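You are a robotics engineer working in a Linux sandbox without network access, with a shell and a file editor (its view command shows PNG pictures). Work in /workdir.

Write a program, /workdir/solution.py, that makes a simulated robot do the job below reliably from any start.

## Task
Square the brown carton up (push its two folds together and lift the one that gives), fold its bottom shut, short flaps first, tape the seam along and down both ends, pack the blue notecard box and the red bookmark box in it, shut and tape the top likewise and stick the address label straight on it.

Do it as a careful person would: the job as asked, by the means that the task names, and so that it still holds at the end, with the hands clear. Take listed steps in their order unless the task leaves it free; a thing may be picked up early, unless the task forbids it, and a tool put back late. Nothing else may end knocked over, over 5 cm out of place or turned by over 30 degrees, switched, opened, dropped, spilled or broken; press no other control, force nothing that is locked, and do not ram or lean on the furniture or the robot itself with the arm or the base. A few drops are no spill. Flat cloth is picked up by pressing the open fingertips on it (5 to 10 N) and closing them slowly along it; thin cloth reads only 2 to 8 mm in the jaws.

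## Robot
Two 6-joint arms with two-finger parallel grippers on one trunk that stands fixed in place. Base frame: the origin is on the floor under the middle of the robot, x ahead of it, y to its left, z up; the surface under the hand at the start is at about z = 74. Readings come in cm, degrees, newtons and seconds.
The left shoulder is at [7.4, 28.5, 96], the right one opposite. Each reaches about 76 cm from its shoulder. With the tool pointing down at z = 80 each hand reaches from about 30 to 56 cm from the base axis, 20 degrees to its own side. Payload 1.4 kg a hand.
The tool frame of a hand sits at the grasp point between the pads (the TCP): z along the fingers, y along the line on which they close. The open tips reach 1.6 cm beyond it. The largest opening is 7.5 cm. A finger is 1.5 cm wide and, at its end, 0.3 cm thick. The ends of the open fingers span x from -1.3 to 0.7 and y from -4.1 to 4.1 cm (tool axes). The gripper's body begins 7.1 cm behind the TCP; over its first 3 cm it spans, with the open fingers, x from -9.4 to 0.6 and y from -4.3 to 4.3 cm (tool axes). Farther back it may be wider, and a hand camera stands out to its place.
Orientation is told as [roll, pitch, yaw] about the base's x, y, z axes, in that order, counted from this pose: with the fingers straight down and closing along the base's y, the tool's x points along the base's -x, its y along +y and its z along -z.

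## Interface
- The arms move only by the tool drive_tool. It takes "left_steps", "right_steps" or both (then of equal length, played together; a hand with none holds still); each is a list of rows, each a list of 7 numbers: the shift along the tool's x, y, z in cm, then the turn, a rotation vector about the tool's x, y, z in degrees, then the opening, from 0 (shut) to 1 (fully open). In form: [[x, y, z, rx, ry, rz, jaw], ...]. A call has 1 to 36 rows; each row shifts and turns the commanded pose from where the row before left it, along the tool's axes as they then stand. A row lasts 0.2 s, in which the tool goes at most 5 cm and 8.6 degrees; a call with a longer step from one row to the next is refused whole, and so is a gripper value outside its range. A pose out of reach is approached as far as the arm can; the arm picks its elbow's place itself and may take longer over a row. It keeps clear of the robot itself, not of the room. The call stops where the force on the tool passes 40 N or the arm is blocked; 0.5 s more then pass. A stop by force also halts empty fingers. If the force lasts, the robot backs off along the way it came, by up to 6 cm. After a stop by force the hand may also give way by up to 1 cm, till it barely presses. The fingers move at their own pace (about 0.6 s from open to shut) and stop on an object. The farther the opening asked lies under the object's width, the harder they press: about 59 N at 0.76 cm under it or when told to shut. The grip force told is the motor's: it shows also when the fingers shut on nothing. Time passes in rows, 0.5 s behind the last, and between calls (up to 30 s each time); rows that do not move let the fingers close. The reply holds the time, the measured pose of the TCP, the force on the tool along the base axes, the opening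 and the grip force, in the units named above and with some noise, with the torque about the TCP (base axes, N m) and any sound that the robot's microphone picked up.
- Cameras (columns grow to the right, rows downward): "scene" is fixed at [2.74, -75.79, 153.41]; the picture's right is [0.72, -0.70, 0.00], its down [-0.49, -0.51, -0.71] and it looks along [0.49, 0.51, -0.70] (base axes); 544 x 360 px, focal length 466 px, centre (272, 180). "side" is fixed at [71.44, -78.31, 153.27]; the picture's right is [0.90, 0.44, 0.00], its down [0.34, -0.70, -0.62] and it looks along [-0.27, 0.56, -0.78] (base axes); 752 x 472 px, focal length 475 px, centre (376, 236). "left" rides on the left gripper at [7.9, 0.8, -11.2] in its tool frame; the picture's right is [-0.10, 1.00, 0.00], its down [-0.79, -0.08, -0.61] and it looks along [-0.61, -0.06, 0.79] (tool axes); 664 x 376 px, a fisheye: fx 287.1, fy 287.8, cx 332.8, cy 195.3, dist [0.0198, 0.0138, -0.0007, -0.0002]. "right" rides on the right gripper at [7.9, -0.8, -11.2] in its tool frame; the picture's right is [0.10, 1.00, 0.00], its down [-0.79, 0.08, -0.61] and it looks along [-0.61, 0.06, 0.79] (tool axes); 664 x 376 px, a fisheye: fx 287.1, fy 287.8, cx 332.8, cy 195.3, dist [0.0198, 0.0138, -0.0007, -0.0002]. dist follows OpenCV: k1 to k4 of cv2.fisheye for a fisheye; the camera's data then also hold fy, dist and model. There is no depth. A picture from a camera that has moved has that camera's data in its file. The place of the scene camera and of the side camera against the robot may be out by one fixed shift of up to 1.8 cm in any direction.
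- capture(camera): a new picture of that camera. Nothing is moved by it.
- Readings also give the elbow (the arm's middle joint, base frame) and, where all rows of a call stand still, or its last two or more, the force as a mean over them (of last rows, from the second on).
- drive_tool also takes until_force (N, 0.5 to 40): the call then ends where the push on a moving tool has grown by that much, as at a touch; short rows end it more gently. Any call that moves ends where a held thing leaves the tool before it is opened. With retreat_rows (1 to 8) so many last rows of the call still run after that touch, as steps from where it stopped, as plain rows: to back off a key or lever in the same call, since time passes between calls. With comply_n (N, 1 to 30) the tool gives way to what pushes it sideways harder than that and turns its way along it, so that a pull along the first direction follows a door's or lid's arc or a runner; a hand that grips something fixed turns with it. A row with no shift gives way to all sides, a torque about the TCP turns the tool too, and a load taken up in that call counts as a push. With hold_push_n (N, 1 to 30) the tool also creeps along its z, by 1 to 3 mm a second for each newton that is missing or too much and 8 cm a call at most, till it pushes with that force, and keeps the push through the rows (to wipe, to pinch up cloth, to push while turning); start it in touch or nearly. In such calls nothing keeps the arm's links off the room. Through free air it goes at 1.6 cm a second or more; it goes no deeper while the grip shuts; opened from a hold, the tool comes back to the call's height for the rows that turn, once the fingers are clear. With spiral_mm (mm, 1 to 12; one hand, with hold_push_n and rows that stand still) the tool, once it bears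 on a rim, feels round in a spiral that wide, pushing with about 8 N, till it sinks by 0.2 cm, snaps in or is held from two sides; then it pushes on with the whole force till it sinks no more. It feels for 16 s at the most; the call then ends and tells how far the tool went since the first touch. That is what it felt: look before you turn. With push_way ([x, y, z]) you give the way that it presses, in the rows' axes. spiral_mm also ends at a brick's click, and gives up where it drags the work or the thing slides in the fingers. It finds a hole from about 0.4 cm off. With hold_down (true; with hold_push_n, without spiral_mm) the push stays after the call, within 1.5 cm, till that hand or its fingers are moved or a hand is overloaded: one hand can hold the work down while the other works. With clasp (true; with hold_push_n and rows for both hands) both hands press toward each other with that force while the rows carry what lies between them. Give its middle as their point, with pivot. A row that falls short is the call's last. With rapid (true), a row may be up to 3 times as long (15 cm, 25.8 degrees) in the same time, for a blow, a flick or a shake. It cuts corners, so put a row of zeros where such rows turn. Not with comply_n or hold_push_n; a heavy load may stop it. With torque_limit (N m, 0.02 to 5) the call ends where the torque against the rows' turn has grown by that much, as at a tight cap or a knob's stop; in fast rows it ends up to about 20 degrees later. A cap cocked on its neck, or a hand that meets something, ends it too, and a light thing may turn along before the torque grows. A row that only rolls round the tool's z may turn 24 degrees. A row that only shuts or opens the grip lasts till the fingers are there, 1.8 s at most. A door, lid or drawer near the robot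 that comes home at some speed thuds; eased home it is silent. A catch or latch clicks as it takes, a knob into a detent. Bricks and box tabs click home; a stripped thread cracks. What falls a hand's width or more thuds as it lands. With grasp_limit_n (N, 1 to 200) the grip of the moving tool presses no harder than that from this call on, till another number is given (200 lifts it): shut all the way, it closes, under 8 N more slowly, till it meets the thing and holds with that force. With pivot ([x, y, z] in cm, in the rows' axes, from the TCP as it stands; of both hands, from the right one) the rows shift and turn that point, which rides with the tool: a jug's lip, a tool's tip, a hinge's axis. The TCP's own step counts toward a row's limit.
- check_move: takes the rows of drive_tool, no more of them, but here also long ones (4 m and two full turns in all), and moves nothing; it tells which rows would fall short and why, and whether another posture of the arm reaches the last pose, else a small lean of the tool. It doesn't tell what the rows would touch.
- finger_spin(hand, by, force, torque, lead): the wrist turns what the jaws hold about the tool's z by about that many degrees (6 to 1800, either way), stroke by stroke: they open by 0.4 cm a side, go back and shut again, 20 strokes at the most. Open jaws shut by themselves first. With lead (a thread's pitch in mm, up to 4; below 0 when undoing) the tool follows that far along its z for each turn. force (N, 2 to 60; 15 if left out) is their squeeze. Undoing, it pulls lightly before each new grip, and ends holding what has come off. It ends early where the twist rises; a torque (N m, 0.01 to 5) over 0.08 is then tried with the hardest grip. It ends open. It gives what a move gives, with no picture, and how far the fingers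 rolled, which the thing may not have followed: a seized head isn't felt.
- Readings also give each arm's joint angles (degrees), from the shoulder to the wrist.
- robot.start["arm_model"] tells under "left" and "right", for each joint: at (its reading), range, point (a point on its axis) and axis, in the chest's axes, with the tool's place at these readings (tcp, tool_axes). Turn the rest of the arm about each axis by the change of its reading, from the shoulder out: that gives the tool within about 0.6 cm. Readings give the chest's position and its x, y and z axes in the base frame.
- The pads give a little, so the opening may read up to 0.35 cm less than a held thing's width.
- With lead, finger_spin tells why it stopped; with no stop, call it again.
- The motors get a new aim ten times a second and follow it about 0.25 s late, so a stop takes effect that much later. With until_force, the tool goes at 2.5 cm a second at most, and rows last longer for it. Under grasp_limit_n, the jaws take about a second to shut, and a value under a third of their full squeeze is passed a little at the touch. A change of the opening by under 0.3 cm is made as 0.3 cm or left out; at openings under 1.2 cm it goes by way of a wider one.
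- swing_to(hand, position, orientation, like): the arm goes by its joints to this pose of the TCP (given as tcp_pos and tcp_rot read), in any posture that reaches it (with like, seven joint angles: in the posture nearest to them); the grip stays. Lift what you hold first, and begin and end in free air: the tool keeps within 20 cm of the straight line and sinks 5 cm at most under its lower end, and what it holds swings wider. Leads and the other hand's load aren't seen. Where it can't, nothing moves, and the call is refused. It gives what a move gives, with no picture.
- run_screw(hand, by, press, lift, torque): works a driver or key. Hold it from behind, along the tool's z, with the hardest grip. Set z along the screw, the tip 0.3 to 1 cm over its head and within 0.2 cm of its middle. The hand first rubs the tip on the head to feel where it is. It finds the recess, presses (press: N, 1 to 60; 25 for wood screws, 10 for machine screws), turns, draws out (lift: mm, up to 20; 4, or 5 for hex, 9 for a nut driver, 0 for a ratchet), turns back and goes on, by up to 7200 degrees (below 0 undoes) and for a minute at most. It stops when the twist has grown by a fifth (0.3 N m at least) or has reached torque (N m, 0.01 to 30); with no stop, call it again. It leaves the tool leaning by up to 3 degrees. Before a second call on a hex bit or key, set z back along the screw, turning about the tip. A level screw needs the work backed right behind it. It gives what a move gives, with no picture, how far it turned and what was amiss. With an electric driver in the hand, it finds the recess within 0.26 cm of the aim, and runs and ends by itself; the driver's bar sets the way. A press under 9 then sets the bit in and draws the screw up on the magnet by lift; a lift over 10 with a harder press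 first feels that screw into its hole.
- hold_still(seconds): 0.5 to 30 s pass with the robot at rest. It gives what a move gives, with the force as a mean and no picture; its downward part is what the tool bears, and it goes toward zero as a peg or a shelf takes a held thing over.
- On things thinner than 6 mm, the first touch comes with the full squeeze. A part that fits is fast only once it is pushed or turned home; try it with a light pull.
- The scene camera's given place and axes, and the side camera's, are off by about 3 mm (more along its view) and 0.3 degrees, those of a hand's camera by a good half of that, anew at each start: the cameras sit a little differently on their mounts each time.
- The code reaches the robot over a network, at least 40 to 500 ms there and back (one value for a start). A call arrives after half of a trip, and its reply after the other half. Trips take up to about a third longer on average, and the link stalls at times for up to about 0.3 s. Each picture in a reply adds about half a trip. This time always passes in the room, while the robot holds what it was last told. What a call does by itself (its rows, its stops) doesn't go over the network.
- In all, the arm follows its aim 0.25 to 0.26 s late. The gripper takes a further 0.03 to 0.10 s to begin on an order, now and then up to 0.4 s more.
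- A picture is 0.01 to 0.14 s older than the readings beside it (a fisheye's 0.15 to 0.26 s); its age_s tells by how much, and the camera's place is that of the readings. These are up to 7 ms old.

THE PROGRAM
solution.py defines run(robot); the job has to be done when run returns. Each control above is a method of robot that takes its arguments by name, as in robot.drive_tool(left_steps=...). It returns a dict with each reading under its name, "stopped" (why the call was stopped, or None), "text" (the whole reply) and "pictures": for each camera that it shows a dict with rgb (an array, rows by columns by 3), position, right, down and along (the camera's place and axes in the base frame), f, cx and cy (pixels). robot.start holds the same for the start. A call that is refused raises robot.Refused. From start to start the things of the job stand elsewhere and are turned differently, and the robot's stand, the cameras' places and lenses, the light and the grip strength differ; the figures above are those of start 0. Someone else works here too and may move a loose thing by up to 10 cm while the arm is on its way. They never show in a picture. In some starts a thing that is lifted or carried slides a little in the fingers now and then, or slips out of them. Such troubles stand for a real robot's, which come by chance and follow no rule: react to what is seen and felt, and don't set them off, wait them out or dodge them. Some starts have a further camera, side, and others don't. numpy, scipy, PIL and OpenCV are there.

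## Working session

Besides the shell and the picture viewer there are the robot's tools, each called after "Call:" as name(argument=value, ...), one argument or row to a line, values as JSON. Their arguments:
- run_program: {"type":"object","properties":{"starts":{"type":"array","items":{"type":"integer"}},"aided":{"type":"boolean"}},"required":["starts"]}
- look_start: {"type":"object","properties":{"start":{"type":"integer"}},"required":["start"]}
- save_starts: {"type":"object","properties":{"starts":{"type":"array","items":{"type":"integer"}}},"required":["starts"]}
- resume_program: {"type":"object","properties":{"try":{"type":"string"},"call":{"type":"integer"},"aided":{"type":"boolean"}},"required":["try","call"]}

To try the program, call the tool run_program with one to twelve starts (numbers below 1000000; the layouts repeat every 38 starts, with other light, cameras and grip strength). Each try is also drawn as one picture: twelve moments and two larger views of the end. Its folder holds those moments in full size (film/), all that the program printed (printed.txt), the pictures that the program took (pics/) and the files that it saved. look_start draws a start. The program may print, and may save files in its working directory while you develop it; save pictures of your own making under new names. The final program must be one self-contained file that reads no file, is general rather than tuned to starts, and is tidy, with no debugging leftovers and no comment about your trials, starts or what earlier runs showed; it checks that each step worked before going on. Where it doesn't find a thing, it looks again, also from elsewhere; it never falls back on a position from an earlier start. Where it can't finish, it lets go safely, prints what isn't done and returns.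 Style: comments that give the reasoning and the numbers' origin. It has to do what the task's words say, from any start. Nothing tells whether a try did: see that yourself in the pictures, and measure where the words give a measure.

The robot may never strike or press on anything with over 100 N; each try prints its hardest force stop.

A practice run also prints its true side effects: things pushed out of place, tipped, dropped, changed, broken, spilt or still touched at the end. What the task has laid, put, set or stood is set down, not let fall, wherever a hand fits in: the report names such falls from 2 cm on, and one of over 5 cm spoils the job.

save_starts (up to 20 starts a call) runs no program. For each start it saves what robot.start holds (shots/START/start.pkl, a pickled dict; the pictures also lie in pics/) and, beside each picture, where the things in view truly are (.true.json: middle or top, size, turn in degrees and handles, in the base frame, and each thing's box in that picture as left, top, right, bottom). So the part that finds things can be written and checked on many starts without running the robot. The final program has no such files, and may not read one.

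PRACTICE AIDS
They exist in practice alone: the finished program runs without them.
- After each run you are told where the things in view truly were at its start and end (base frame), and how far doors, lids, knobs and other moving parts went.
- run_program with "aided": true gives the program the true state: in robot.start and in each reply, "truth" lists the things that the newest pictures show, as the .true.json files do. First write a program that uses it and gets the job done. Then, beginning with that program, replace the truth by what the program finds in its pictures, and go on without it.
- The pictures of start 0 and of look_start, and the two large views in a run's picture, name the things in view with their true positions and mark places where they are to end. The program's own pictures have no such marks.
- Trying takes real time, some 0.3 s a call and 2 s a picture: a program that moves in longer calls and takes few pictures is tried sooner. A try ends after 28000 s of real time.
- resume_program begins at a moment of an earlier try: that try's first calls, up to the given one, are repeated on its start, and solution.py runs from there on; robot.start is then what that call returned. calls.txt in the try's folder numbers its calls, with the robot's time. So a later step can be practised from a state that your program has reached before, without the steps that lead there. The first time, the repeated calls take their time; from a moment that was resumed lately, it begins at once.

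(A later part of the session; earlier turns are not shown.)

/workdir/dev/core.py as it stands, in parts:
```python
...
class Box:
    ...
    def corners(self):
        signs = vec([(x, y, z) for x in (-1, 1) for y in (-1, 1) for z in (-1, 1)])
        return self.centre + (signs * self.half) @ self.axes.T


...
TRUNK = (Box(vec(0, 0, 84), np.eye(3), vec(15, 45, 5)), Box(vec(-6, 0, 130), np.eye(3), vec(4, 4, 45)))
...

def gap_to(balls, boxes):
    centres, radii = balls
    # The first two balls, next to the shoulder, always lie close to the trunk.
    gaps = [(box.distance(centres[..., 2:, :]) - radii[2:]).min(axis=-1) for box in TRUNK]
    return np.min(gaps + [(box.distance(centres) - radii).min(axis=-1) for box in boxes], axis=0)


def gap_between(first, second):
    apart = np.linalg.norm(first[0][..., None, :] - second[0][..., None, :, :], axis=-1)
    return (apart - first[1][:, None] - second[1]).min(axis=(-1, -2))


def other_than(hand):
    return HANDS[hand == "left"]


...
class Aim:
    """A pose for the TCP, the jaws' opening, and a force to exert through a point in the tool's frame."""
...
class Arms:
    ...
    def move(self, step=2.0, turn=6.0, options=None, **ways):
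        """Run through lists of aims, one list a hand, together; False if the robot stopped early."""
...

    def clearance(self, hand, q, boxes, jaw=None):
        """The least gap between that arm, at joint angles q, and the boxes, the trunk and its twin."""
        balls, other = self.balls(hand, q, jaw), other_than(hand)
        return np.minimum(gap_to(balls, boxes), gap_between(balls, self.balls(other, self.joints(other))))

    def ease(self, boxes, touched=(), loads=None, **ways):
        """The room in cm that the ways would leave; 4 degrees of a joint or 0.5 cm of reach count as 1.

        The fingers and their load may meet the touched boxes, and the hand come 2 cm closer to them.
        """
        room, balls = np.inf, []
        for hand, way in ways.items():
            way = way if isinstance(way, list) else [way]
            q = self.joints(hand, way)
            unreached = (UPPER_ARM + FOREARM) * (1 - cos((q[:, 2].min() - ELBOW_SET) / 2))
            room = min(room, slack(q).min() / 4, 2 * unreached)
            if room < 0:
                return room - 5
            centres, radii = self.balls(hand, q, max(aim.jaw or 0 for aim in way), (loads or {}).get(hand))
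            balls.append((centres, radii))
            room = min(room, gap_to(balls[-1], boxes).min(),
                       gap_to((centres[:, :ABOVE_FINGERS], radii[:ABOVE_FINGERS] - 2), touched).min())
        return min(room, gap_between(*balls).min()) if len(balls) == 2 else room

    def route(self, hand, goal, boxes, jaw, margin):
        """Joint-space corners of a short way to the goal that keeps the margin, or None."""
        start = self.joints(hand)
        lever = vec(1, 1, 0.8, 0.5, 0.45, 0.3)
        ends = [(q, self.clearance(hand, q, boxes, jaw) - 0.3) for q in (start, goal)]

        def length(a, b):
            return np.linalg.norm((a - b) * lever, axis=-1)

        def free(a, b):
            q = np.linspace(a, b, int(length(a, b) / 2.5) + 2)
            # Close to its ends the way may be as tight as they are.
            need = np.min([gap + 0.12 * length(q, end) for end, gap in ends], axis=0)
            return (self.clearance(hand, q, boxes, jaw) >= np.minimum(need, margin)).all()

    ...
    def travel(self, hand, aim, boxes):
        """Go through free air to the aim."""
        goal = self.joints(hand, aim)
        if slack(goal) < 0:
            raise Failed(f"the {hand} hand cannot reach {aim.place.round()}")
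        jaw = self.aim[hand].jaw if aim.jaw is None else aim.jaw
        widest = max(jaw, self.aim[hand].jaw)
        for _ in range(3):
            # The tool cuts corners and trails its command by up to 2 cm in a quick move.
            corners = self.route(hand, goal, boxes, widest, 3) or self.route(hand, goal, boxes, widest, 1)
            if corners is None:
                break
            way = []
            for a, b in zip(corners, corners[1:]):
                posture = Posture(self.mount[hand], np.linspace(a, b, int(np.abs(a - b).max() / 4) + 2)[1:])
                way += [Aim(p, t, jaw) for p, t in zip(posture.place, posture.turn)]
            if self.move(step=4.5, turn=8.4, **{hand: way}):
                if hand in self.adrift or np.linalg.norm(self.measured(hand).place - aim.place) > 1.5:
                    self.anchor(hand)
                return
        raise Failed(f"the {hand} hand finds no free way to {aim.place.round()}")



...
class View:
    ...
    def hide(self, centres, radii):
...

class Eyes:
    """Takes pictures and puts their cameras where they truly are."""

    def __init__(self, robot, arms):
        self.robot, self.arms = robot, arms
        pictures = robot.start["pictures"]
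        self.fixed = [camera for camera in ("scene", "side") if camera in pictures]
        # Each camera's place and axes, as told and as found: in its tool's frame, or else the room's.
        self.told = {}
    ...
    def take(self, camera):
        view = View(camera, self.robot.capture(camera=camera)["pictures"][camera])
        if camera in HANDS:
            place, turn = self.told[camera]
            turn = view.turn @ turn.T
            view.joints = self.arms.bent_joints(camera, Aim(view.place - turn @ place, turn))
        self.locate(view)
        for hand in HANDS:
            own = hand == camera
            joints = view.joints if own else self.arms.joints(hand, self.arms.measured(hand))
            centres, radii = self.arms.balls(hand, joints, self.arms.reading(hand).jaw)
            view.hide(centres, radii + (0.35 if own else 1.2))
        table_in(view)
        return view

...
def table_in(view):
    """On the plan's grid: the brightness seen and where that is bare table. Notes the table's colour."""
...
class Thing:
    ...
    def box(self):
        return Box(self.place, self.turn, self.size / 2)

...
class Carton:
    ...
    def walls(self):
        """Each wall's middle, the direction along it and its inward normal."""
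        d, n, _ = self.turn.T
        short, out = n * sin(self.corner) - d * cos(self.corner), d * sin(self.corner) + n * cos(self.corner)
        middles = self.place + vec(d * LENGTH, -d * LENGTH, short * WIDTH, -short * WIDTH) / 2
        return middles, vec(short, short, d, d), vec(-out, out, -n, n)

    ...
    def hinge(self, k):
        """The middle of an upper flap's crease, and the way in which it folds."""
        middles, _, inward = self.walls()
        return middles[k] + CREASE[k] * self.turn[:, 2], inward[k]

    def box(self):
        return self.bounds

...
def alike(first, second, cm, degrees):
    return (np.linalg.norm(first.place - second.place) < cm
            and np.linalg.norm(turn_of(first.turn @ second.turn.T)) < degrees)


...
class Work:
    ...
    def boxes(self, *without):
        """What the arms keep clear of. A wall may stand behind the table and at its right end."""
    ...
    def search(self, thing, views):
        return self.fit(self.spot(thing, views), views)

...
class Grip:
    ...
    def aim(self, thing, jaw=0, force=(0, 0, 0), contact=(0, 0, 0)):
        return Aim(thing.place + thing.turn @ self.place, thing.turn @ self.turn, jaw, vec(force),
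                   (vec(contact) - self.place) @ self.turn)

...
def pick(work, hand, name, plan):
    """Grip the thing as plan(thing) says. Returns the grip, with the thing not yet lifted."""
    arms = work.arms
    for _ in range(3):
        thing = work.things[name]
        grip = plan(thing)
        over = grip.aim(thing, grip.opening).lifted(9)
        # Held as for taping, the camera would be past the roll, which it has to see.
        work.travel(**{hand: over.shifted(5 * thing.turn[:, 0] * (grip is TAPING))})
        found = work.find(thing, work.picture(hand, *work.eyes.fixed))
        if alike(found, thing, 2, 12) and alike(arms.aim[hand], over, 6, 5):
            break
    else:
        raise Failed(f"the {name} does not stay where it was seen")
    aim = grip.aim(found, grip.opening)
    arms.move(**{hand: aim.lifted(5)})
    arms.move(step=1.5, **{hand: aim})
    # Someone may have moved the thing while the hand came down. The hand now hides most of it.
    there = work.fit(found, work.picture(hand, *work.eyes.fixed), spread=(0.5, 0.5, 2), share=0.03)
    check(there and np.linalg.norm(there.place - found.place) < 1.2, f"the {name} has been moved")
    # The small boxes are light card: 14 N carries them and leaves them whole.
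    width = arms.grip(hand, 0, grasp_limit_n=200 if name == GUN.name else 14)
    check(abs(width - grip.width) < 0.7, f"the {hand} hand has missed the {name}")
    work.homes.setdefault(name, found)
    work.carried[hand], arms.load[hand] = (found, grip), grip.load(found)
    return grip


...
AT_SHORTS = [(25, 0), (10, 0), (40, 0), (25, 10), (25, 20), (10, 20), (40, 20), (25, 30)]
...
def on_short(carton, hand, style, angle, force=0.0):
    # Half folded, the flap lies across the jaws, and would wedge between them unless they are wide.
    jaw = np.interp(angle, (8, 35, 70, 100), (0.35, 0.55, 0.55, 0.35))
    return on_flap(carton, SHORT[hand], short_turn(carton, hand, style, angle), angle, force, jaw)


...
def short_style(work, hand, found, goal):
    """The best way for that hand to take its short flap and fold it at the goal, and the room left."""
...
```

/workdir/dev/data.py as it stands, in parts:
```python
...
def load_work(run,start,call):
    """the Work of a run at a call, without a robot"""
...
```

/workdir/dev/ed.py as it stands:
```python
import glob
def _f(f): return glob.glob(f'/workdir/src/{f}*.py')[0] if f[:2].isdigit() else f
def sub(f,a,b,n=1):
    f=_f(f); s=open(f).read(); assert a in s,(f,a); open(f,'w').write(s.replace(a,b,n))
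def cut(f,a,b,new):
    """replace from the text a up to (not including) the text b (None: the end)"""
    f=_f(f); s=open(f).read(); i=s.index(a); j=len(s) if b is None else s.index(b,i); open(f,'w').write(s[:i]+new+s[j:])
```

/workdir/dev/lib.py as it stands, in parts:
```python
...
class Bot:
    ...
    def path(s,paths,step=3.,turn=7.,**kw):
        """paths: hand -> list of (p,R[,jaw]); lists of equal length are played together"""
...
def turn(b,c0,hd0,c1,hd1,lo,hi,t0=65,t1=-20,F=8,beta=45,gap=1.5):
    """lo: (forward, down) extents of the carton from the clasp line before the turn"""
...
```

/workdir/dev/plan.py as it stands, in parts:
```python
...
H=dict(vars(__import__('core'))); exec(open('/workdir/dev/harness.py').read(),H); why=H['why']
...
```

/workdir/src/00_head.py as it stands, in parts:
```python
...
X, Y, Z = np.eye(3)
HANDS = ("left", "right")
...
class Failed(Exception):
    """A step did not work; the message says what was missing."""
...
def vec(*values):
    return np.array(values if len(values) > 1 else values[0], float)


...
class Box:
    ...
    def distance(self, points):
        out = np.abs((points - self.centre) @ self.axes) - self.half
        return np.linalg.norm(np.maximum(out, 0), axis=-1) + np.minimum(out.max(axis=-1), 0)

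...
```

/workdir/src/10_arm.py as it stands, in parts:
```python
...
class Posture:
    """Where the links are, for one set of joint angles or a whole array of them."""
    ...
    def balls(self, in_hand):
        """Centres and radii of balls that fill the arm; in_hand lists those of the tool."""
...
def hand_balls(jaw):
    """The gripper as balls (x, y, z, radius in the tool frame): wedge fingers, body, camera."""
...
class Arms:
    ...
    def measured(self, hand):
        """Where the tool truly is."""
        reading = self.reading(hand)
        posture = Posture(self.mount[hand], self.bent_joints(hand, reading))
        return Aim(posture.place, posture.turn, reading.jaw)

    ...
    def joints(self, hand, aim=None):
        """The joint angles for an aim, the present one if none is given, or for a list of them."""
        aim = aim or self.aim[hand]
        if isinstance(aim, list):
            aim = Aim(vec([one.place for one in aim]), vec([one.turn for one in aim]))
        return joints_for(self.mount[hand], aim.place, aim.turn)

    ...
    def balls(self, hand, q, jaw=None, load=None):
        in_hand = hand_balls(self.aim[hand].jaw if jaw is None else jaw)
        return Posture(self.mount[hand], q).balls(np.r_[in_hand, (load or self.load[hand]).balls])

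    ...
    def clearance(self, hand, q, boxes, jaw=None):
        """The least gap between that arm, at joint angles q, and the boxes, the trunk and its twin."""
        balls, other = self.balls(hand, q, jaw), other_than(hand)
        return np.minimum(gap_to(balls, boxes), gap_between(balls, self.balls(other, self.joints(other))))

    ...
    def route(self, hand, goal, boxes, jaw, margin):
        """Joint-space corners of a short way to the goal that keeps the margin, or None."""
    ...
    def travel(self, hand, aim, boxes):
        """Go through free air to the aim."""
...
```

View /workdir/v/a.png

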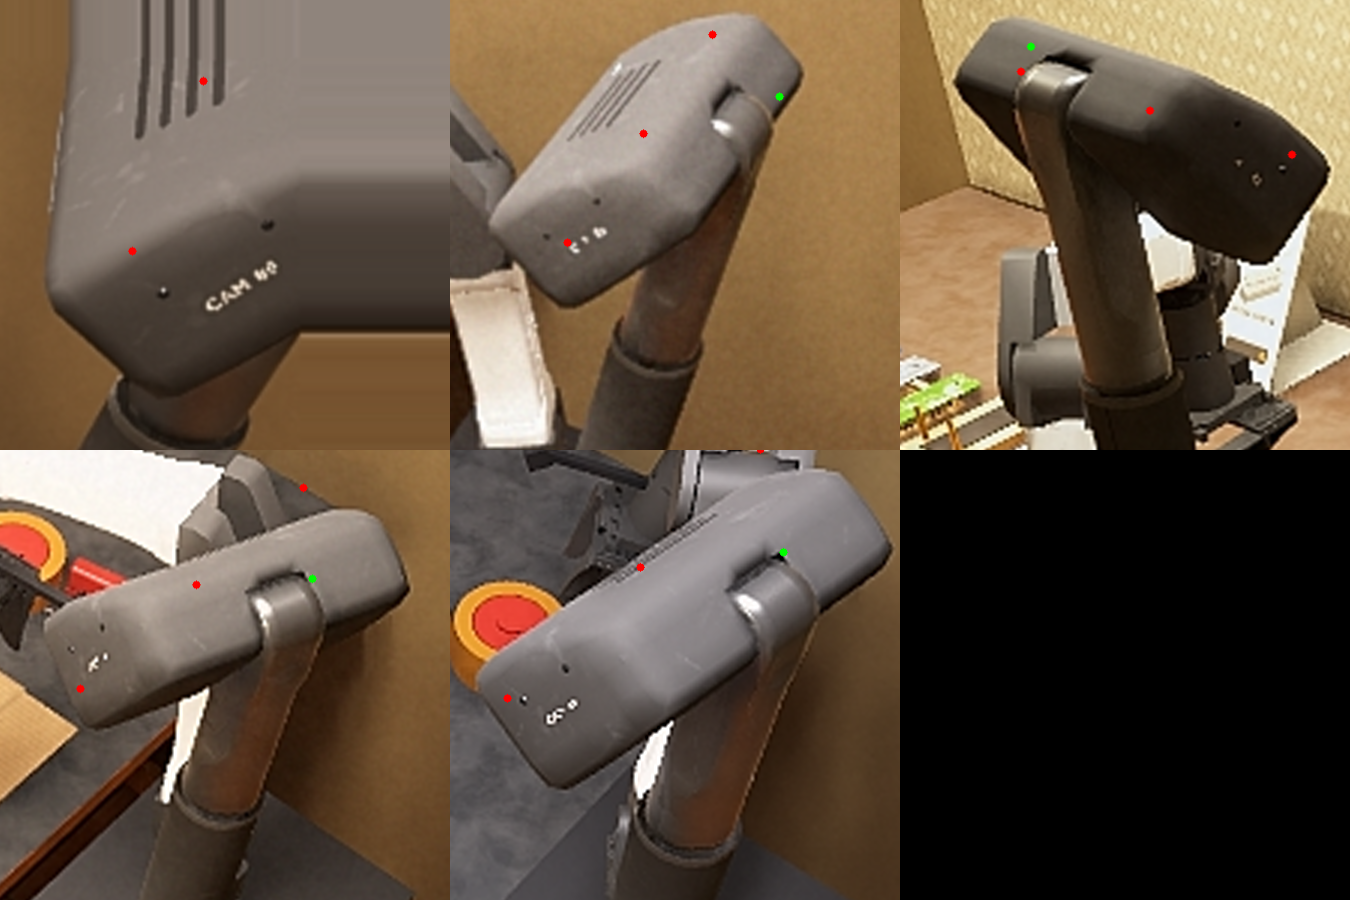

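```bash
cd /workdir; PYTHONPATH=dev python3 - <<'E'
from ed import *
sub('20','''class Eyes:''','''# The robot's mast and its head, as balls (x, y, z, radius): they may stand before a fixed camera.
MAST = vec([(-6, 0, z, 4.5) for z in range(95, 150, 5)] + [(-2, y, 155, 7.5) for y in (-8, -3, 3, 8)])


class Eyes:''')
sub('20','''        table_in(view)
        return view''','''        view.hide(MAST[:, :3], MAST[:, 3])
        table_in(view)
        return view''')
sub('50','''        if alike(found, thing, 2, 12) and alike(arms.aim[hand], over, 6, 5):
            break
    else:
        raise Failed(f"the {name} does not stay where it was seen")
''','''        if alike(found, thing, 2, 12):
            break
    else:
        raise Failed(f"the {name} does not stay where it was seen")
    if not alike(arms.aim[hand], over, 6, 5):
        # It took a look from all round to be sure of it.
        work.travel(**{hand: over})
''')
E
cat dev/tr.py; python3 dev/tr.py 97 51 194 212
```

```text
"""tr RUN START a b [hands]: true carton and the hands' errors and forces, call by call"""
import sys; sys.path.insert(0,'/workdir/dev')
from data import *
import core,types
a=sys.argv[1:]; G=dict(vars(core)); exec(open('/workdir/dev/harness.py').read(),G); X=G['states'](int(a[0]),a[1])
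hands=[h for h in HANDS if len(a)<5 or h[0] in a[4]]
for n in range(int(a[2]),int(a[3])+1):
    if n not in X: continue
    _,r,T,off,stt=X[n]; A=Arms(Fake(0)); A.__dict__.update(G['thaw'](stt)[1]); A.reply=r
    G['S']=types.SimpleNamespace(n=n,r=r,T=T,off=off); G['ARMS']=A; G['st']('',hands)
#194  c[37.0 -22.0 86.1] hd132 dz0.00 th90 sh70 B:0,-0,1,-3 T:-0,0,1,0 L e[0.3 -0.1 -0.3] F[-0.4 0.7 1.0] w3.7 R e[-0.2 0.2 0.1] F[0.5 -0.2 -0.7] w5.2
#195  c[37.0 -22.0 86.1] hd132 dz0.00 th90 sh70 B:0,-0,1,-3 T:-0,0,1,0 L e[0.3 -0.0 0.0] F[-0.4 0.2 0.0] w5.3 R e[-0.2 0.2 0.1] F[0.5 -0.2 -0.7] w5.2
#196  c[37.0 -22.0 86.1] hd132 dz0.00 th90 sh70 B:0,-0,1,-3 T:-0,0,1,0 L e[0.2 -0.1 -0.4] F[-0.4 0.6 1.1] w5.3 R e[-0.0 0.3 0.1] F[0.3 -0.4 -0.6] w5.2
#197  c[36.9 -21.7 86.1] hd132 dz0.00 th90 sh71 B:0,0,1,-3 T:-0,0,1,0 L e[0.2 -0.0 -0.4] F[-0.4 0.6 1.1] w5.3 R e[-0.0 0.2 0.1] F[0.3 -0.2 -0.4] w0.2
#198  c[36.9 -21.7 86.1] hd132 dz0.00 th90 sh71 B:0,0,1,-3 T:-0,0,1,0 L e[0.2 -0.0 -0.4] F[-0.4 0.6 1.1] w5.3 R e[-0.0 0.2 0.1] F[0.3 -0.2 -0.4] w0.2
#199  c[37.1 -22.1 86.2] hd133 dz0.00 th90 sh70 B:-19,1,1,-3 T:-0,0,1,0 L e[-0.1 0.1 -0.5] F[0.0 0.3 1.2] w0.2 R e[0.2 -0.1 0.1] F[-0.1 0.2 -0.3] w0.2
#200  c[37.1 -22.1 86.2] hd133 dz0.00 th90 sh70 B:-19,1,1,-3 T:-0,0,1,0 L e[-0.1 0.1 -0.5] F[0.0 0.3 1.2] w0.2 R e[0.2 -0.1 0.1] F[-0.1 0.2 -0.3] w0.2
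#201  c[36.9 -21.8 86.3] hd133 dz-0.01 th90 sh88 B:-17,-0,1,-3 T:-0,0,1,0 L e[-0.4 0.4 -0.5] F[0.6 -0.4 0.5] w0.2 R e[0.1 0.3 0.3] F[0.2 -0.3 -1.1] w0.2
#202  c[36.9 -21.9 86.2] hd133 dz0.00 th90 sh88 B:-18,0,1,-3 T:-0,0,1,0 L e[-0.3 0.4 -0.5] F[3.9 -4.3 0.6] w0.2 R e[0.0 0.3 0.2] F[-3.6 3.6 -0.6] w0.2
#203  c[36.6 -22.1 86.5] hd135 dz0.02 th90 sh86 B:19,2,1,-3 T:-0,0,1,0 L e[-0.6 -0.2 -0.0] F[4.1 -3.6 -2.0] w3.3 R e[0.1 0.3 0.1] F[-3.5 3.4 -0.1] w0.2
#204  c[36.8 -22.4 86.2] hd135 dz0.00 th90 sh86 B:34,1,1,-3 T:-0,0,1,0 L e[-0.9 0.1 -0.3] F[3.8 -3.2 -3.7] w4.2 R e[0.3 0.1 0.1] F[-3.3 3.2 -0.1] w0.2
#205  c[36.8 -22.5 86.1] hd135 dz0.00 th90 sh86 B:61,1,-2,-3 T:-0,0,1,0 L e[-0.7 -0.1 -0.3] F[2.8 -2.3 -5.4] w4.2 R e[0.3 0.1 0.1] F[-2.5 2.4 -0.0] w0.2
#206  c[36.9 -22.6 86.1] hd135 dz0.00 th90 sh87 B:76,1,-2,-3 T:-0,0,1,1 L e[-0.7 0.0 0.4] F[1.6 -1.2 -8.1] w3.6 R e[0.3 -0.0 0.1] F[-1.2 1.1 -0.0] w0.2
#207  c[37.0 -22.6 86.1] hd134 dz0.00 th90 sh87 B:84,1,-2,-4 T:-0,0,1,1 L e[-0.5 -0.1 1.7] F[0.3 -0.6 -11.8] w2.6 R e[0.4 -0.2 0.0] F[0.3 -0.5 0.2] w0.2
#208  c[37.1 -22.5 86.1] hd134 dz0.00 th90 sh88 B:89,1,-2,-5 T:-0,0,-0,2 L e[-0.1 -0.1 3.1] F[-1.7 0.4 -15.9] w2.6 R e[0.5 -0.5 0.1] F[2.5 -2.6 0.1] w0.2
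#209  c[37.2 -22.6 86.1] hd134 dz0.00 th90 sh87 B:50,1,-2,-3 T:-0,0,0,1 L e[0.2 -0.1 -0.2] F[-0.3 0.5 0.8] w2.6 R e[0.5 -0.2 0.1] F[-0.6 0.4 0.2] w0.2
#210  c[37.2 -22.6 86.1] hd134 dz0.00 th90 sh87 B:50,1,-2,-3 T:-0,0,0,1 L e[0.2 -0.1 -0.3] F[-0.3 0.6 0.8] w2.6 R e[0.2 0.1 -0.1] F[-0.4 -0.1 0.5] w4.4
#211  c[37.2 -22.6 86.1] hd134 dz0.00 th90 sh87 B:50,1,-2,-3 T:-0,0,0,1 L e[0.1 -0.1 -0.3] F[-0.3 0.6 0.8] w2.6 R e[0.0 0.2 -0.3] F[-0.4 -0.4 1.2] w4.4
#212  c[37.2 -22.6 86.1] hd134 dz0.00 th90 sh87 B:50,1,-2,-3 T:-0,0,0,1 L e[0.1 -0.0 -0.0] F[-0.1 0.0 0.1] w4.1 R e[0.0 0.2 -0.2] F[-0.3 -0.4 1.0] w4.4
```

```bash
cd /workdir; cat > /tmp/a.py <<'E'
import sys; sys.path.insert(0,'/workdir/dev')
from plan import *
w=load_work(97,51,207); c=w.carton; print(c.place,c.yaw)
w0=load_work(97,51,193); goal=replace(w0.carton,corner=90)
for h in HANDS: print(h,short_style(w0,h,w0.carton,goal))
def flapgap(c,aim):
    B=hand_balls(aim.jaw); P=aim.place+B[:,:3]@aim.turn.T; o=[]
    for k in (2,3):
        h,inw=c.hinge(k); b=Box(h+3.7*Z,c.turn,vec(10.2,.18,3.7)); g=b.distance(P)-B[:,3]; o.append(f'{g.min():.1f}@{B[g.argmin()][:3].round(1)}')
    return o
for n in (205,206,207,208):
    w=load_work(97,51,n); print(n,flapgap(c,w.arms.measured('left')), ((w.arms.measured('left').tip-c.hinge(0)[0])@c.turn).round(1))
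for st in AT_SHORTS: print(st,[flapgap(c,on_short(c,'left',st,a))[0][:4] for a in (90,137)],[flapgap(c,on_short(c,'right',st,a))[0][:4] for a in (90,137)])
E
python3 /tmp/a.py; for s in 38 41 45 46 50 55 67; do grep -h "seen.*\[[0-9 ]*[6-9][0-9] .*-*[0-9] *-*[0-9]\] m" runs/097_start$s/log.txt | head -2|cut -c1-130; done
```

```text
[ 36.97 -21.53  86.2 ] 131.3490234064289
left ((10, 20), np.float64(0.9678432534650625))
right ((25, 0), np.float64(4.387504649640402))
205 ['4.7@[-0.8  2.2 -5.6]', '3.4@[-4.4  2.2 -5.6]'] [-6.   0.6  3.2]
206 ['4.7@[-0.9  2.8 -8.6]', '2.4@[-7.9  2.8 -8.6]'] [-6.4  0.5  2.1]
207 ['4.3@[-0.9  2.8 -8.6]', '1.8@[-7.9  2.8 -8.6]'] [-6.2  0.4  1.4]
208 ['3.7@[  8.3   0.  -12.6]', '1.6@[-7.9  2.8 -8.6]'] [-5.9  0.2  1.1]
(25, 0) ['1.8@', '-0.6'] ['1.8@', '-0.6']
(10, 0) ['3.7@', '0.2@'] ['3.7@', '0.2@']
(40, 0) ['-0.7', '-0.8'] ['-0.7', '-0.8']
(25, 10) ['1.8@', '-0.6'] ['1.8@', '-0.6']
(25, 20) ['1.8@', '-0.6'] ['1.8@', '-0.6']
(10, 20) ['3.6@', '0.2@'] ['3.6@', '0.2@']
(40, 20) ['-0.7', '-0.8'] ['-0.7', '-0.8']
(25, 30) ['1.7@', '-0.6'] ['1.7@', '-0.6']
   #237 seen [36.3 -17.0 86.2] hd138 c93 [80 89 -2 -2] m0.97 | [36.3 -17.1 86.1] hd138 sh87 B:80,96,-1,-0 T:-1,0,-0,1
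   #215 seen [38.4 -18.4 86.2] hd129 c93 [90 94 -1 -9] m0.96 | [38.4 -18.4 86.1] hd129 sh87 B:80,97,-1,-6 T:0,-0,0,1
   #245 seen [37.7 -18.0 86.2] hd127 c93 [85 85 46 45] m0.95 | [37.6 -17.9 86.1] hd127 sh88 B:88,88,46,46 T:0,-0,0,1
   #200 seen [38.7 -18.6 86.2] hd129 c92 [89 96  0 -5] m0.95 | [38.6 -18.4 86.1] hd129 sh88 B:80,78,-0,-1 T:-0,-0,-0,1
   #230 seen [37.8 -18.4 86.2] hd129 c92 [84 86 48 47] m0.95 | [37.6 -18.2 86.1] hd127 sh88 B:88,88,48,48 T:-0,-0,1,1
   #226 seen [39.4 -16.4 86.2] hd128 c92 [83 67 -1 -4] m0.96 | [39.5 -16.3 86.1] hd129 sh88 B:80,78,-1,-2 T:0,-0,-0,1
   #256 seen [38.5 -15.6 86.2] hd126 c91 [87 84 47 45] m0.94 | [38.4 -15.7 86.1] hd126 sh89 B:87,87,46,46 T:0,-0,1,1
   #189 seen [46.1 -11.1 86.2] hd130 c93 [71 96 -2 -1] m0.94 | [46.1 -11.0 86.1] hd130 sh88 B:76,79,-1,-0 T:0,0,0,1
   #219 seen [45.5 -10.6 86.2] hd129 c93 [86 86 46 49] m0.93 | [45.5 -10.6 86.1] hd129 sh88 B:88,88,49,48 T:0,0,1,0
   #188 seen [39.2 -17.0 86.2] hd128 c92 [88 87 -1 -8] m0.98 | [39.2 -16.9 86.1] hd128 sh87 B:78,96,-1,-6 T:0,0,-0,2
   #218 seen [38.3 -16.6 86.2] hd126 c92 [87 86 45 47] m0.94 | [38.2 -16.6 86.1] hd126 sh89 B:88,88,47,46 T:0,0,1,1
   #248 seen [42.0 -20.0 86.2] hd128 c92 [83 97 -3 -9] m0.92 | [41.9 -19.9 86.1] hd128 sh87 B:75,97,-1,-6 T:-1,1,-0,1
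   #276 seen [41.4 -19.6 86.2] hd126 c92 [86 86 45 46] m0.94 | [41.3 -19.6 86.1] hd126 sh89 B:88,88,47,47 T:-1,1,1,1
```

```bash
cd /workdir; cat > /tmp/a.py <<'E'
import sys; sys.path.insert(0,'/workdir/dev')
from plan import *
import re
for s in (38,41,45,46,50,51,55,67):
    L=open(f'runs/097_start{s}/log.txt').read(); X=H['states'](97,s)
    for a,b,end in ((4,5,'bottom'),(11,12,'top')):
        m=re.search(rf'== {a} \w+: call (\d+)',L)
        if not m: continue
        o=[]; n0=int(m[1]); prev=None
        for n in range(n0+4,n0+36):
            if n not in X: continue
            T=X[n][2]; g=lambda k:T['brown carton '+k]['now']; t=(round(g(f'left {end} flap')),round(g(f'right {end} flap')))
            if prev is None or max(abs(t[0]-prev[0]),abs(t[1]-prev[1]))>8 or abs(g('left wall')-prev[2])>2.5: o.append(f"{t[0]},{t[1]}:{g('left wall'):.0f}"); prev=(*t,g('left wall'))
        print(s,end,' '.join(o))
E
python3 /tmp/a.py
```

```text
38 bottom -1,0:70 -19,1:70 -17,-1:89 15,1:87 35,1:87 62,1:87 89,1:88 116,1:88 139,0:88 80,0:87 80,22:87 80,41:87 80,61:87 80,80:87 80,111:87 80,131:87 80,145:88 80,98:87
41 bottom 0,0:72 -18,0:71 -17,-1:88 16,1:87 39,1:87 64,1:87 100,1:87 129,1:87 140,1:87 80,0:87 80,20:87 80,35:87 80,59:87 80,78:87 80,110:87 80,132:88 80,145:88 80,102:87
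41 top 0,0:88 -18,1:88 21,0:88 43,0:88 70,0:88 93,0:88 127,0:88 140,0:88 80,0:88 80,24:88 80,44:88 80,65:88 80,87:88 80,109:88 80,127:88 80,142:88 80,76:88
45 bottom 0,0:72 -18,1:72 -16,-1:88 16,1:87 37,1:87 68,1:87 96,0:87 126,1:87 140,1:87 80,0:88 80,20:87 80,40:87 80,61:87 80,74:87 80,112:87 80,132:87 80,142:89 80,78:88
46 bottom 0,0:74 -18,0:74 -17,-1:88 18,1:87 38,1:87 60,1:87 94,1:88 125,0:87 138,0:87 80,-1:87 80,20:87 80,39:87 80,62:87 80,76:87 80,111:87 80,134:87 80,145:88 80,78:88
46 top 0,0:89 -18,0:89 24,-1:89 44,-1:89 67,-1:89 92,-1:89 122,-1:89 139,-1:89 79,-1:89 79,23:89 79,40:89 79,61:89 79,87:89 79,110:89 79,130:89 79,142:89 79,76:89
50 bottom 0,0:74 -18,0:73 -17,0:88 18,1:88 40,1:88 64,1:88 96,1:88 122,1:88 137,1:88 76,0:88 76,20:87 76,41:87 76,51:87 76,125:87 76,137:88 76,145:92 76,79:88
50 top 0,0:88 26,0:88 45,0:88 68,0:88 98,0:88 120,0:88 135,-1:88 77,0:88 77,23:88 77,41:88 77,64:88 77,87:88 77,110:88 77,127:88 77,144:88 77,77:88
51 bottom 0,0:71 -19,1:70 -17,0:88 19,2:86 34,1:86 61,1:86 76,1:87 89,1:88 50,1:87
55 bottom 0,0:70 -19,1:70 -17,0:88 22,1:87 40,1:87 64,1:87 93,1:87 124,1:87 138,1:87 78,1:88 78,19:87 78,37:87 78,60:87 78,76:87 78,109:87 78,132:87 78,145:88 78,102:87
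55 top 0,0:89 24,0:89 44,0:89 67,0:89 96,0:89 120,0:89 137,0:89 78,0:89 78,18:89 78,40:89 78,60:89 78,87:89 78,112:89 78,131:89 78,145:89 78,79:89
67 bottom 0,0:70 -29,2:69 -27,0:88 26,2:88 42,1:88 67,1:88 95,0:88 119,0:88 136,0:88 76,0:88 75,21:87 75,42:87 75,56:87 75,118:87 75,136:87 75,145:88 75,97:87
67 top -1,0:89 -18,1:89 27,0:89 45,0:89 64,-1:89 93,-1:89 119,-1:89 137,-1:89 78,-1:89 78,19:89 78,38:89 78,65:89 78,90:89 78,113:89 78,133:89 78,145:89 78,78:89
```

```bash
cd /workdir; python3 dev/tr.py 97 51 151 160 l; cat > /tmp/a.py <<'E'
import sys; sys.path.insert(0,'/workdir/dev')
from plan import *
w=load_work(97,51,151); c=w.carton
for n in range(152,158):
    w=load_work(97,51,n); a=w.arms.aim['left']; m=w.arms.measured('left'); print(n,((m.tip-c.walls()[0][2])@c.turn).round(1),(c.turn.T@a.turn[:,2]).round(2),a.jaw,w.arms.joints('left').round())
print(c.lower,c.upper,{k:v['now'] for k,v in w.T.items() if 'flap' in k})
E
python3 /tmp/a.py
```

```text
#151  c[42.5 -22.6 81.5] hd99 dz0.00 th0 sh77 B:0,-0,0,0 T:0,-0,0,0 L e[0.2 -0.1 -0.3] F[-0.4 0.5 2.9] w0.0
#152  c[42.5 -22.6 81.5] hd99 dz0.00 th0 sh77 B:0,-0,0,0 T:0,-0,0,0 L e[0.2 -0.1 -0.3] F[-0.4 0.5 2.8] w0.0
#153  c[40.2 -24.3 81.3] hd93 dz0.00 th-2 sh70 B:0,-0,2,2 T:0,-0,0,0 L e[0.3 0.1 0.6] F[-0.2 -0.2 -0.7] w3.8
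#154  c[44.2 -24.0 80.4] hd86 dz0.01 th0 sh57 B:0,-0,1,3 T:0,-0,0,0 L e[0.1 -0.3 0.7] F[-0.4 0.7 -0.5] w3.8
#155  c[44.2 -24.0 80.4] hd86 dz0.01 th0 sh57 B:0,-0,1,1 T:0,-0,0,0 L e[0.1 -0.1 0.2] F[-0.5 0.6 -0.1] w0.0
#156  c[44.2 -24.0 80.4] hd86 dz0.01 th0 sh57 B:0,-0,1,1 T:0,-0,0,0 L e[0.0 -0.0 0.0] F[-0.0 0.1 -0.0] w0.0
#157  c[44.2 -24.0 80.4] hd86 dz0.01 th0 sh57 B:0,-0,1,1 T:0,-0,0,0 L e[0.1 -0.2 -0.3] F[-1.8 2.2 1.0] w0.0
#158  c[44.2 -24.0 80.4] hd86 dz0.01 th0 sh57 B:0,-0,1,1 T:0,-0,0,0 L e[0.1 -0.2 -0.4] F[-1.9 2.3 1.0] w0.0
#159  c[44.2 -24.0 80.4] hd86 dz0.01 th0 sh57 B:0,-0,1,1 T:0,-0,0,0 L e[0.1 -0.2 -0.4] F[-1.9 2.3 1.0] w0.0
#160  c[44.2 -24.0 80.4] hd86 dz0.01 th0 sh57 B:0,-0,1,1 T:0,-0,0,0 L e[0.2 -0.1 -0.3] F[-0.2 0.3 3.2] w0.0
152 [ 70.    6.1 -16.7] [ 0.05 -1.    0.02] 0 [ 50. -20. 125.  75.   0.  -0.]
153 [  0.5   2.1 -14.5] [-0.82 -0.2   0.54] 0.5 [-80.  49.  99. -41.  31.  63.]
154 [ 0.2  0.8 -9.8] [-0.82 -0.2   0.54] 0.5 [-74.  51.  98. -44.  25.  65.]
155 [ 0.3  0.2 -9.8] [-0.82 -0.2   0.54] 0 [-74.  51.  98. -44.  25.  65.]
156 [ 0.3  0.3 -9.8] [-0.82 -0.18  0.54] 0 [-74.  52.  98. -45.  25.  65.]
157 [  4.3   3.8 -12.5] [-0.82 -0.18  0.54] 0 [-77.  39. 111. -45.  28.  64.]
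[0. 0. 0. 0.] [0. 0. 0. 0.] {'brown carton front bottom flap': 1.3, 'brown carton left bottom flap': 0.0, 'brown carton back bottom flap': 1.4, 'brown carton right bottom flap': -0.0, 'brown carton left top flap': 0.0, 'brown carton front top flap': 0.0, 'brown carton right top flap': -0.0, 'brown carton back top flap': 0.0}
```

```bash
cd /workdir; sed -n 150,156p runs/097_start51/calls.txt | cut -c1-200; cat > /tmp/a.py <<'E'
import sys; sys.path.insert(0,'/workdir/dev')
from plan import *
w=load_work(97,51,151); c=w.carton; w2=load_work(97,51,153); a=w.arms
q0=a.joints('left'); q1=w2.arms.joints('left'); print(q0.round(),q1.round(), a.joints('right').round(), w2.arms.joints('right').round())
w=load_work(97,51,152); a=w.arms; print(a.joints('left').round(),a.joints('right').round()); q0=a.joints('left')
R=a.route('left',q1,w.boxes(),0.5,3) or a.route('left',q1,w.boxes(),0.5,1); print(vec(R).round())
for A,B in zip(R,R[1:]):
  for q in np.linspace(A,B,14):
    ce,r=a.balls('left',q,0.5); g=c.box().distance(ce)-r; print(Posture(a.mount['left'],q).place.round(),round(g.min(),1),g.argmin(),round(a.clearance('left',q,w.boxes(),0.5),1),end=' | ')
E
python3 /tmp/a.py
```

```text
150 326.0 s capture
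151 326.3 s capture
152 332.4 s drive_tool
153 339.8 s drive_tool
154 341.1 s drive_tool
155 342.1 s drive_tool
156 343.0 s drive_tool
[ 50. -20. 125.  75.   0.  -0.] [-80.  49.  99. -41.  31.  63.] [-22.  -2.  99.  73.  28.  -6.] [-50. -20. 125.  75.   0.   0.]
[ 50. -20. 125.  75.   0.  -0.] [-50. -20. 125.  75.   0.   0.]
[[ 50. -20. 125.  75.   0.  -0.]
 [-68.  41.  92. -37.  23.  54.]
 [-80.  49.  99. -41.  31.  63.]]
[14. 41. 96.] 46.4 0 5.6 | [19. 44. 96.] 46.6 0 6.1 | [25. 45. 96.] 46.7 0 10.4 | [31. 44. 96.] 46.6 0 13.8 | [37. 42. 96.] 46.3 0 14.8 | [43. 37. 96.] 41.7 18 17.3 | [48. 32. 97.] 35.7 18 19.1 | [52. 25. 97.] 29.4 18 19.4 | [54. 17. 98.] 23.4 18 17.2 | [55.  8. 99.] 17.0 25 14.9 | [53. -1. 99.] 10.7 24 10.5 | [ 50.  -9. 100.] 9.3 24 9.2 | [ 45. -17. 101.] 9.7 22 9.6 | [ 38. -24. 101.] 6.9 17 6.8 | [ 38. -24. 101.] 6.9 17 6.8 | [ 37. -24. 100.] 6.3 17 6.2 | [ 36. -25.  99.] 5.7 17 5.6 | [ 35. -25.  98.] 5.1 17 5.0 | [ 35. -25.  98.] 4.6 17 4.5 | [ 34. -25.  97.] 4.1 17 4.0 | [ 33. -25.  96.] 3.6 17 3.5 | [ 32. -25.  95.] 3.1 17 3.0 | [ 31. -25.  94.] 2.7 17 2.5 | [ 30. -26.  93.] 2.3 24 2.2 | [ 30. -26.  92.] 1.9 24 1.8 | [ 29. -26.  92.] 1.9 24 1.8 | [ 28. -26.  91.] 2.4 24 1.4 | [ 27. -26.  90.] 3.1 17 0.4 | 
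```

```bash
cd /workdir; PYTHONPATH=dev python3 - <<'E'
from ed import *
sub('10','''def gap_to(balls, boxes):
    centres, radii = balls
    # The first two balls, next to the shoulder, always lie close to the trunk.
    gaps = [(box.distance(centres[..., 2:, :]) - radii[2:]).min(axis=-1) for box in TRUNK]
    return np.min(gaps + [(box.distance(centres) - radii).min(axis=-1) for box in boxes], axis=0)
''','''def gaps_to(balls, boxes):
    """The gap to each part of the trunk and to each box."""
    centres, radii = balls
    # The first two balls, next to the shoulder, always lie close to the trunk.
    gaps = [(box.distance(centres[..., 2:, :]) - radii[2:]).min(axis=-1) for box in TRUNK]
    return vec(gaps + [(box.distance(centres) - radii).min(axis=-1) for box in boxes])
''')
sub('10','''    def clearance(self, hand, q, boxes, jaw=None):
        """The least gap between that arm, at joint angles q, and the boxes, the trunk and its twin."""
        balls, other = self.balls(hand, q, jaw), other_than(hand)
        return np.minimum(gap_to(balls, boxes), gap_between(balls, self.balls(other, self.joints(other))))
''','''    def gaps(self, hand, q, boxes, jaw=None):
        """The gaps between that arm, at joint angles q, and the trunk, the boxes and its twin."""
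        balls, other = self.balls(hand, q, jaw), other_than(hand)
        return np.r_[gaps_to(balls, boxes), [gap_between(balls, self.balls(other, self.joints(other)))]]

    def clearance(self, hand, q, boxes, jaw=None):
        return self.gaps(hand, q, boxes, jaw).min(axis=0)
''')
sub('10','gap_to(balls[-1], boxes)','gaps_to(balls[-1], boxes)')
sub('10','gap_to((centres','gaps_to((centres')
sub('10','''ends = [(q, self.clearance(hand, q, boxes, jaw) - 0.3) for q in (start, goal)]''','''ends = [(q, self.gaps(hand, q, boxes, jaw)[:, None] - 0.3) for q in (start, goal)]''')
sub('10','''            # Close to its ends the way may be as tight as they are.
            need = np.min([gap + 0.12 * length(q, end) for end, gap in ends], axis=0)
            return (self.clearance(hand, q, boxes, jaw) >= np.minimum(need, margin)).all()''','''            # Close to its ends the way may pass each thing as closely as they do.
            need = np.min([gaps + 0.12 * length(q, end) for end, gaps in ends], axis=0)
            return (self.gaps(hand, q, boxes, jaw) >= np.minimum(need, margin)).all()''')
sub('10','''            way = []
            for a, b in zip(corners, corners[1:]):
                posture = Posture(self.mount[hand], np.linspace(a, b, int(np.abs(a - b).max() / 4) + 2)[1:])
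                way += [Aim(p, t, jaw) for p, t in zip(posture.place, posture.turn)]
            if self.move(step=4.5, turn=8.4, **{hand: way}):''','''            q = np.concatenate([np.linspace(a, b, 2 * int(np.abs(a - b).max() / 4) + 3)[1:]
                                for a, b in zip(corners, corners[1:])])
            # A row for every 4 degrees of a joint, and close to things for every 2.
            kept = (np.arange(len(q)) % 2 == 1) | (self.clearance(hand, q, boxes, widest) < 4.5)
            posture = Posture(self.mount[hand], q[kept])
            if self.move(step=4.5, turn=8.4, **{hand: [Aim(p, t, jaw) for p, t in zip(posture.place, posture.turn)]}):''')
E
grep -n "gap_to" src/* dev/*.py | grep -v core.py; ./lg 97:67 | cut -c1-170
```

```text
--- 097_start67
offset [-0.2 0.1 0]
 =0@56 =1@74
Trying again: the blue notecard box has been moved
 =2@114
 #125 SHORT right hand out of reach, approached as far as the arm can row 2 (row 2: the arm would meet the robot's body; short by 0.8 cm and 0 degrees)
 #136 SHORT right hand out of reach, approached as far as the arm can row 8 (row 8: the arm would meet the other arm; short by 0.7 cm and 0 degrees)
 #137 SHORT right hand out of reach, approached as far as the arm can row 1 (row 1: the arm would meet the other arm; short by 0.6 cm and 0 degrees)
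 #175 seen [30.5 -12.7 81.3] hd86 c80 [0 0 0 0] m0.92 | [30.1 -12.8 81.5] hd85 sh78
 =3@175
 #188 seen [34.3 -21.1 80.8] hd83 c67 [0 0 0 0] m0.97 | [34.1 -21.3 81.0] hd83 sh66 T:0,1,0,0
 #205 seen [42.4 -20 86.2] hd128 c109 [0 0 0 0] m0.97 | [42.2 -20.2 86.1] hd128 sh70 B:-0,-0,0,-8 T:-1,1,1,0
 =4@205
 #248 seen [42.0 -20 86.2] hd128 c92 [83 97 -3 -9] m0.92 | [41.9 -19.9 86.1] hd128 sh87 B:75,97,-1,-6 T:-1,1,-0,1
 =5@248
 #276 seen [41.4 -19.6 86.2] hd126 c92 [86 86 45 46] m0.94 | [41.3 -19.6 86.1] hd126 sh89 B:88,88,47,47 T:-1,1,1,1
 =6@276
 #347 seen [39.3 -16.6 86.2] hd127 c91 [90 90 90 90] m0.99 | [39.1 -16.7 86.1] hd127 sh89 T:-1,1,1,1
 #507 seen [41.5 -18.8 86.2] hd124 c92 [90 90 90 90] m0.99 | [41.4 -18.9 86.1] hd125 sh89 T:-1,1,1,1
 #587 seen [38.8 -15.0 86.2] hd125 c91 [90 90 90 90] m0.99 | [38.7 -15.1 86.1] hd126 sh89 T:-1,1,1,0
 =7@596
 #609 seen [39.8 -17.9 86.2] hd105 c92 [90 90 90 90] m0.99 | [39.6 -18.0 86.1] hd105 sh89 T:-1,1,1,0
 #624 seen [42.5 -17.0 81.2] hd105 c94 [90 90 90 90] m0.96 | [42.4 -17.5 81.6] hd105 sh89 T:-1,1,1,1
 =8@624
 #641 seen [34.8 -6.3 79.0] hd112 c89 [0 0 0 0] m0.98 | [34.5 -6.4 79.0] hd111 sh89 T:-1,1,-4,1
 =9@641 =10@662 =11@682
 #726 seen [43.5 -19.6 79.0] hd130 c89 [94 93 0 -4] m0.87 | [43.3 -19.6 79.0] hd130 sh89 T:78,78,-1,1
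 =12@726
 #756 seen [43.2 -19.4 79.0] hd130 c90 [86 85 46 47] m0.92 | [43.1 -19.4 79.0] hd130 sh89 T:88,88,48,48
 =13@756
Trying again: the tape gun has been moved
 #864 seen [43.5 -19.5 79.0] hd129 c89 [90 90 90 90] m0.93 | [43.4 -19.6 79.0] hd129 sh89 T:88,88,53,53
 #942 seen [43.6 -19.6 79.0] hd129 c89 [90 90 90 90] m0.99 | [43.4 -19.6 79.0] hd129 sh89 T:90,90,90,90
 =14@951
Trying again: there is no room to take the label
Trying again: there is no room to take the label
Trying again: there is no room to take the label
Not done 15 sticking the label on: there is no room to take the label #993
> label [6.8 -15.4 2.5] turn80.5 tilt0 z[81.4, 81.6]
```

```bash
cd /workdir; grep -n "HEARD" runs/097_start67/log.txt | sed 's/.*#\([0-9]*\) HEARD/\1/' | cut -c1-40 | tr '\n' ' ' | cut -c1-1500; echo; cat > /tmp/a.py <<'E'
import sys; sys.path.insert(0,'/workdir/dev')
from plan import *
S=H['states'](97,67); last=None
for n in range(276,960):
    if n not in S: continue
    T=S[n][2]; s=[(k,[round(x) for x in t['centre']],[round(x) for x in t['size']]) for k,t in T.items() if 'tape' in k and k!='red tape gun']
    d=H['thaw'](S[n][4]); g=d[0]['things']['tape gun']; s=(f"gun{g.place.round()} z{g.turn[2,2]:.2f}",len(s), 'right' in d[0]['carried'])
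    if s!=last: print(n,s)
    last=s
print(list(T))
E
python3 /tmp/a.py
```

```text
303 rip 304 rip 306 rip 309 rip 310 rip, rip 314 rip, rip 315 rip, rip 320 snap, rip 321 rip 323 snap 441 rip 445 rip 446 rip, rip 447 rip 450 rip, rip 451 rip 460 snap 543 rip 545 rip 549 rip 550 rip, rip 554 rip, rip 555 rip, rip 560 rip 561 rip 563 snap 898 rip 900 snap, rip 904 rip 905 rip, rip 909 rip, rip 910 rip, rip 915 rip 916 rip, snap, rip 918 snap 

276 ('gun[ 34. -58.  77.] z1.00', 0, False)
292 ('gun[ 34. -58.  77.] z1.00', 0, True)
336 ('gun[ 34. -58.  77.] z1.00', 0, False)
365 ('gun[ 32. -60.  75.] z0.99', 0, False)
415 ('gun[ 33. -60.  77.] z1.00', 0, False)
420 ('gun[ 32. -60.  77.] z1.00', 0, False)
427 ('gun[ 32. -60.  77.] z1.00', 0, True)
472 ('gun[ 32. -60.  77.] z1.00', 0, False)
481 ('gun[ 31. -62.  77.] z1.00', 0, False)
493 ('gun[ 31. -62.  77.] z1.00', 0, True)
496 ('gun[ 31. -62.  77.] z1.00', 0, False)
499 ('gun[ 34. -58.  77.] z1.00', 0, False)
532 ('gun[ 34. -58.  77.] z1.00', 0, True)
576 ('gun[ 34. -58.  77.] z1.00', 0, False)
765 ('gun[ 33. -60.  77.] z1.00', 0, False)
821 ('gun[ 33. -59.  77.] z1.00', 0, False)
826 ('gun[ 32. -60.  77.] z1.00', 0, False)
843 ('gun[ 33. -60.  77.] z1.00', 0, False)
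850 ('gun[ 33. -60.  77.] z1.00', 0, True)
853 ('gun[ 33. -60.  77.] z1.00', 0, False)
856 ('gun[ 34. -58.  77.] z1.00', 0, False)
889 ('gun[ 34. -58.  77.] z1.00', 0, True)
931 ('gun[ 34. -58.  77.] z1.00', 0, False)
['brown carton', 'blue notecard box', 'brown carton inside', 'red bookmark box', 'address label', 'brown carton back wall', 'brown carton back bottom flap', 'brown carton right wall', 'brown carton left wall', 'brown carton front bottom flap', 'brown carton back top flap', 'brown carton right bottom flap', 'brown carton left bottom flap', 'label feeder', 'brown carton front top flap', 'brown carton right top flap', 'brown carton left top flap', 'teal stream sample card', 'red tape gun', 'pink blossom sample card', 'carton leaflet', 'purple vine sample card']
```

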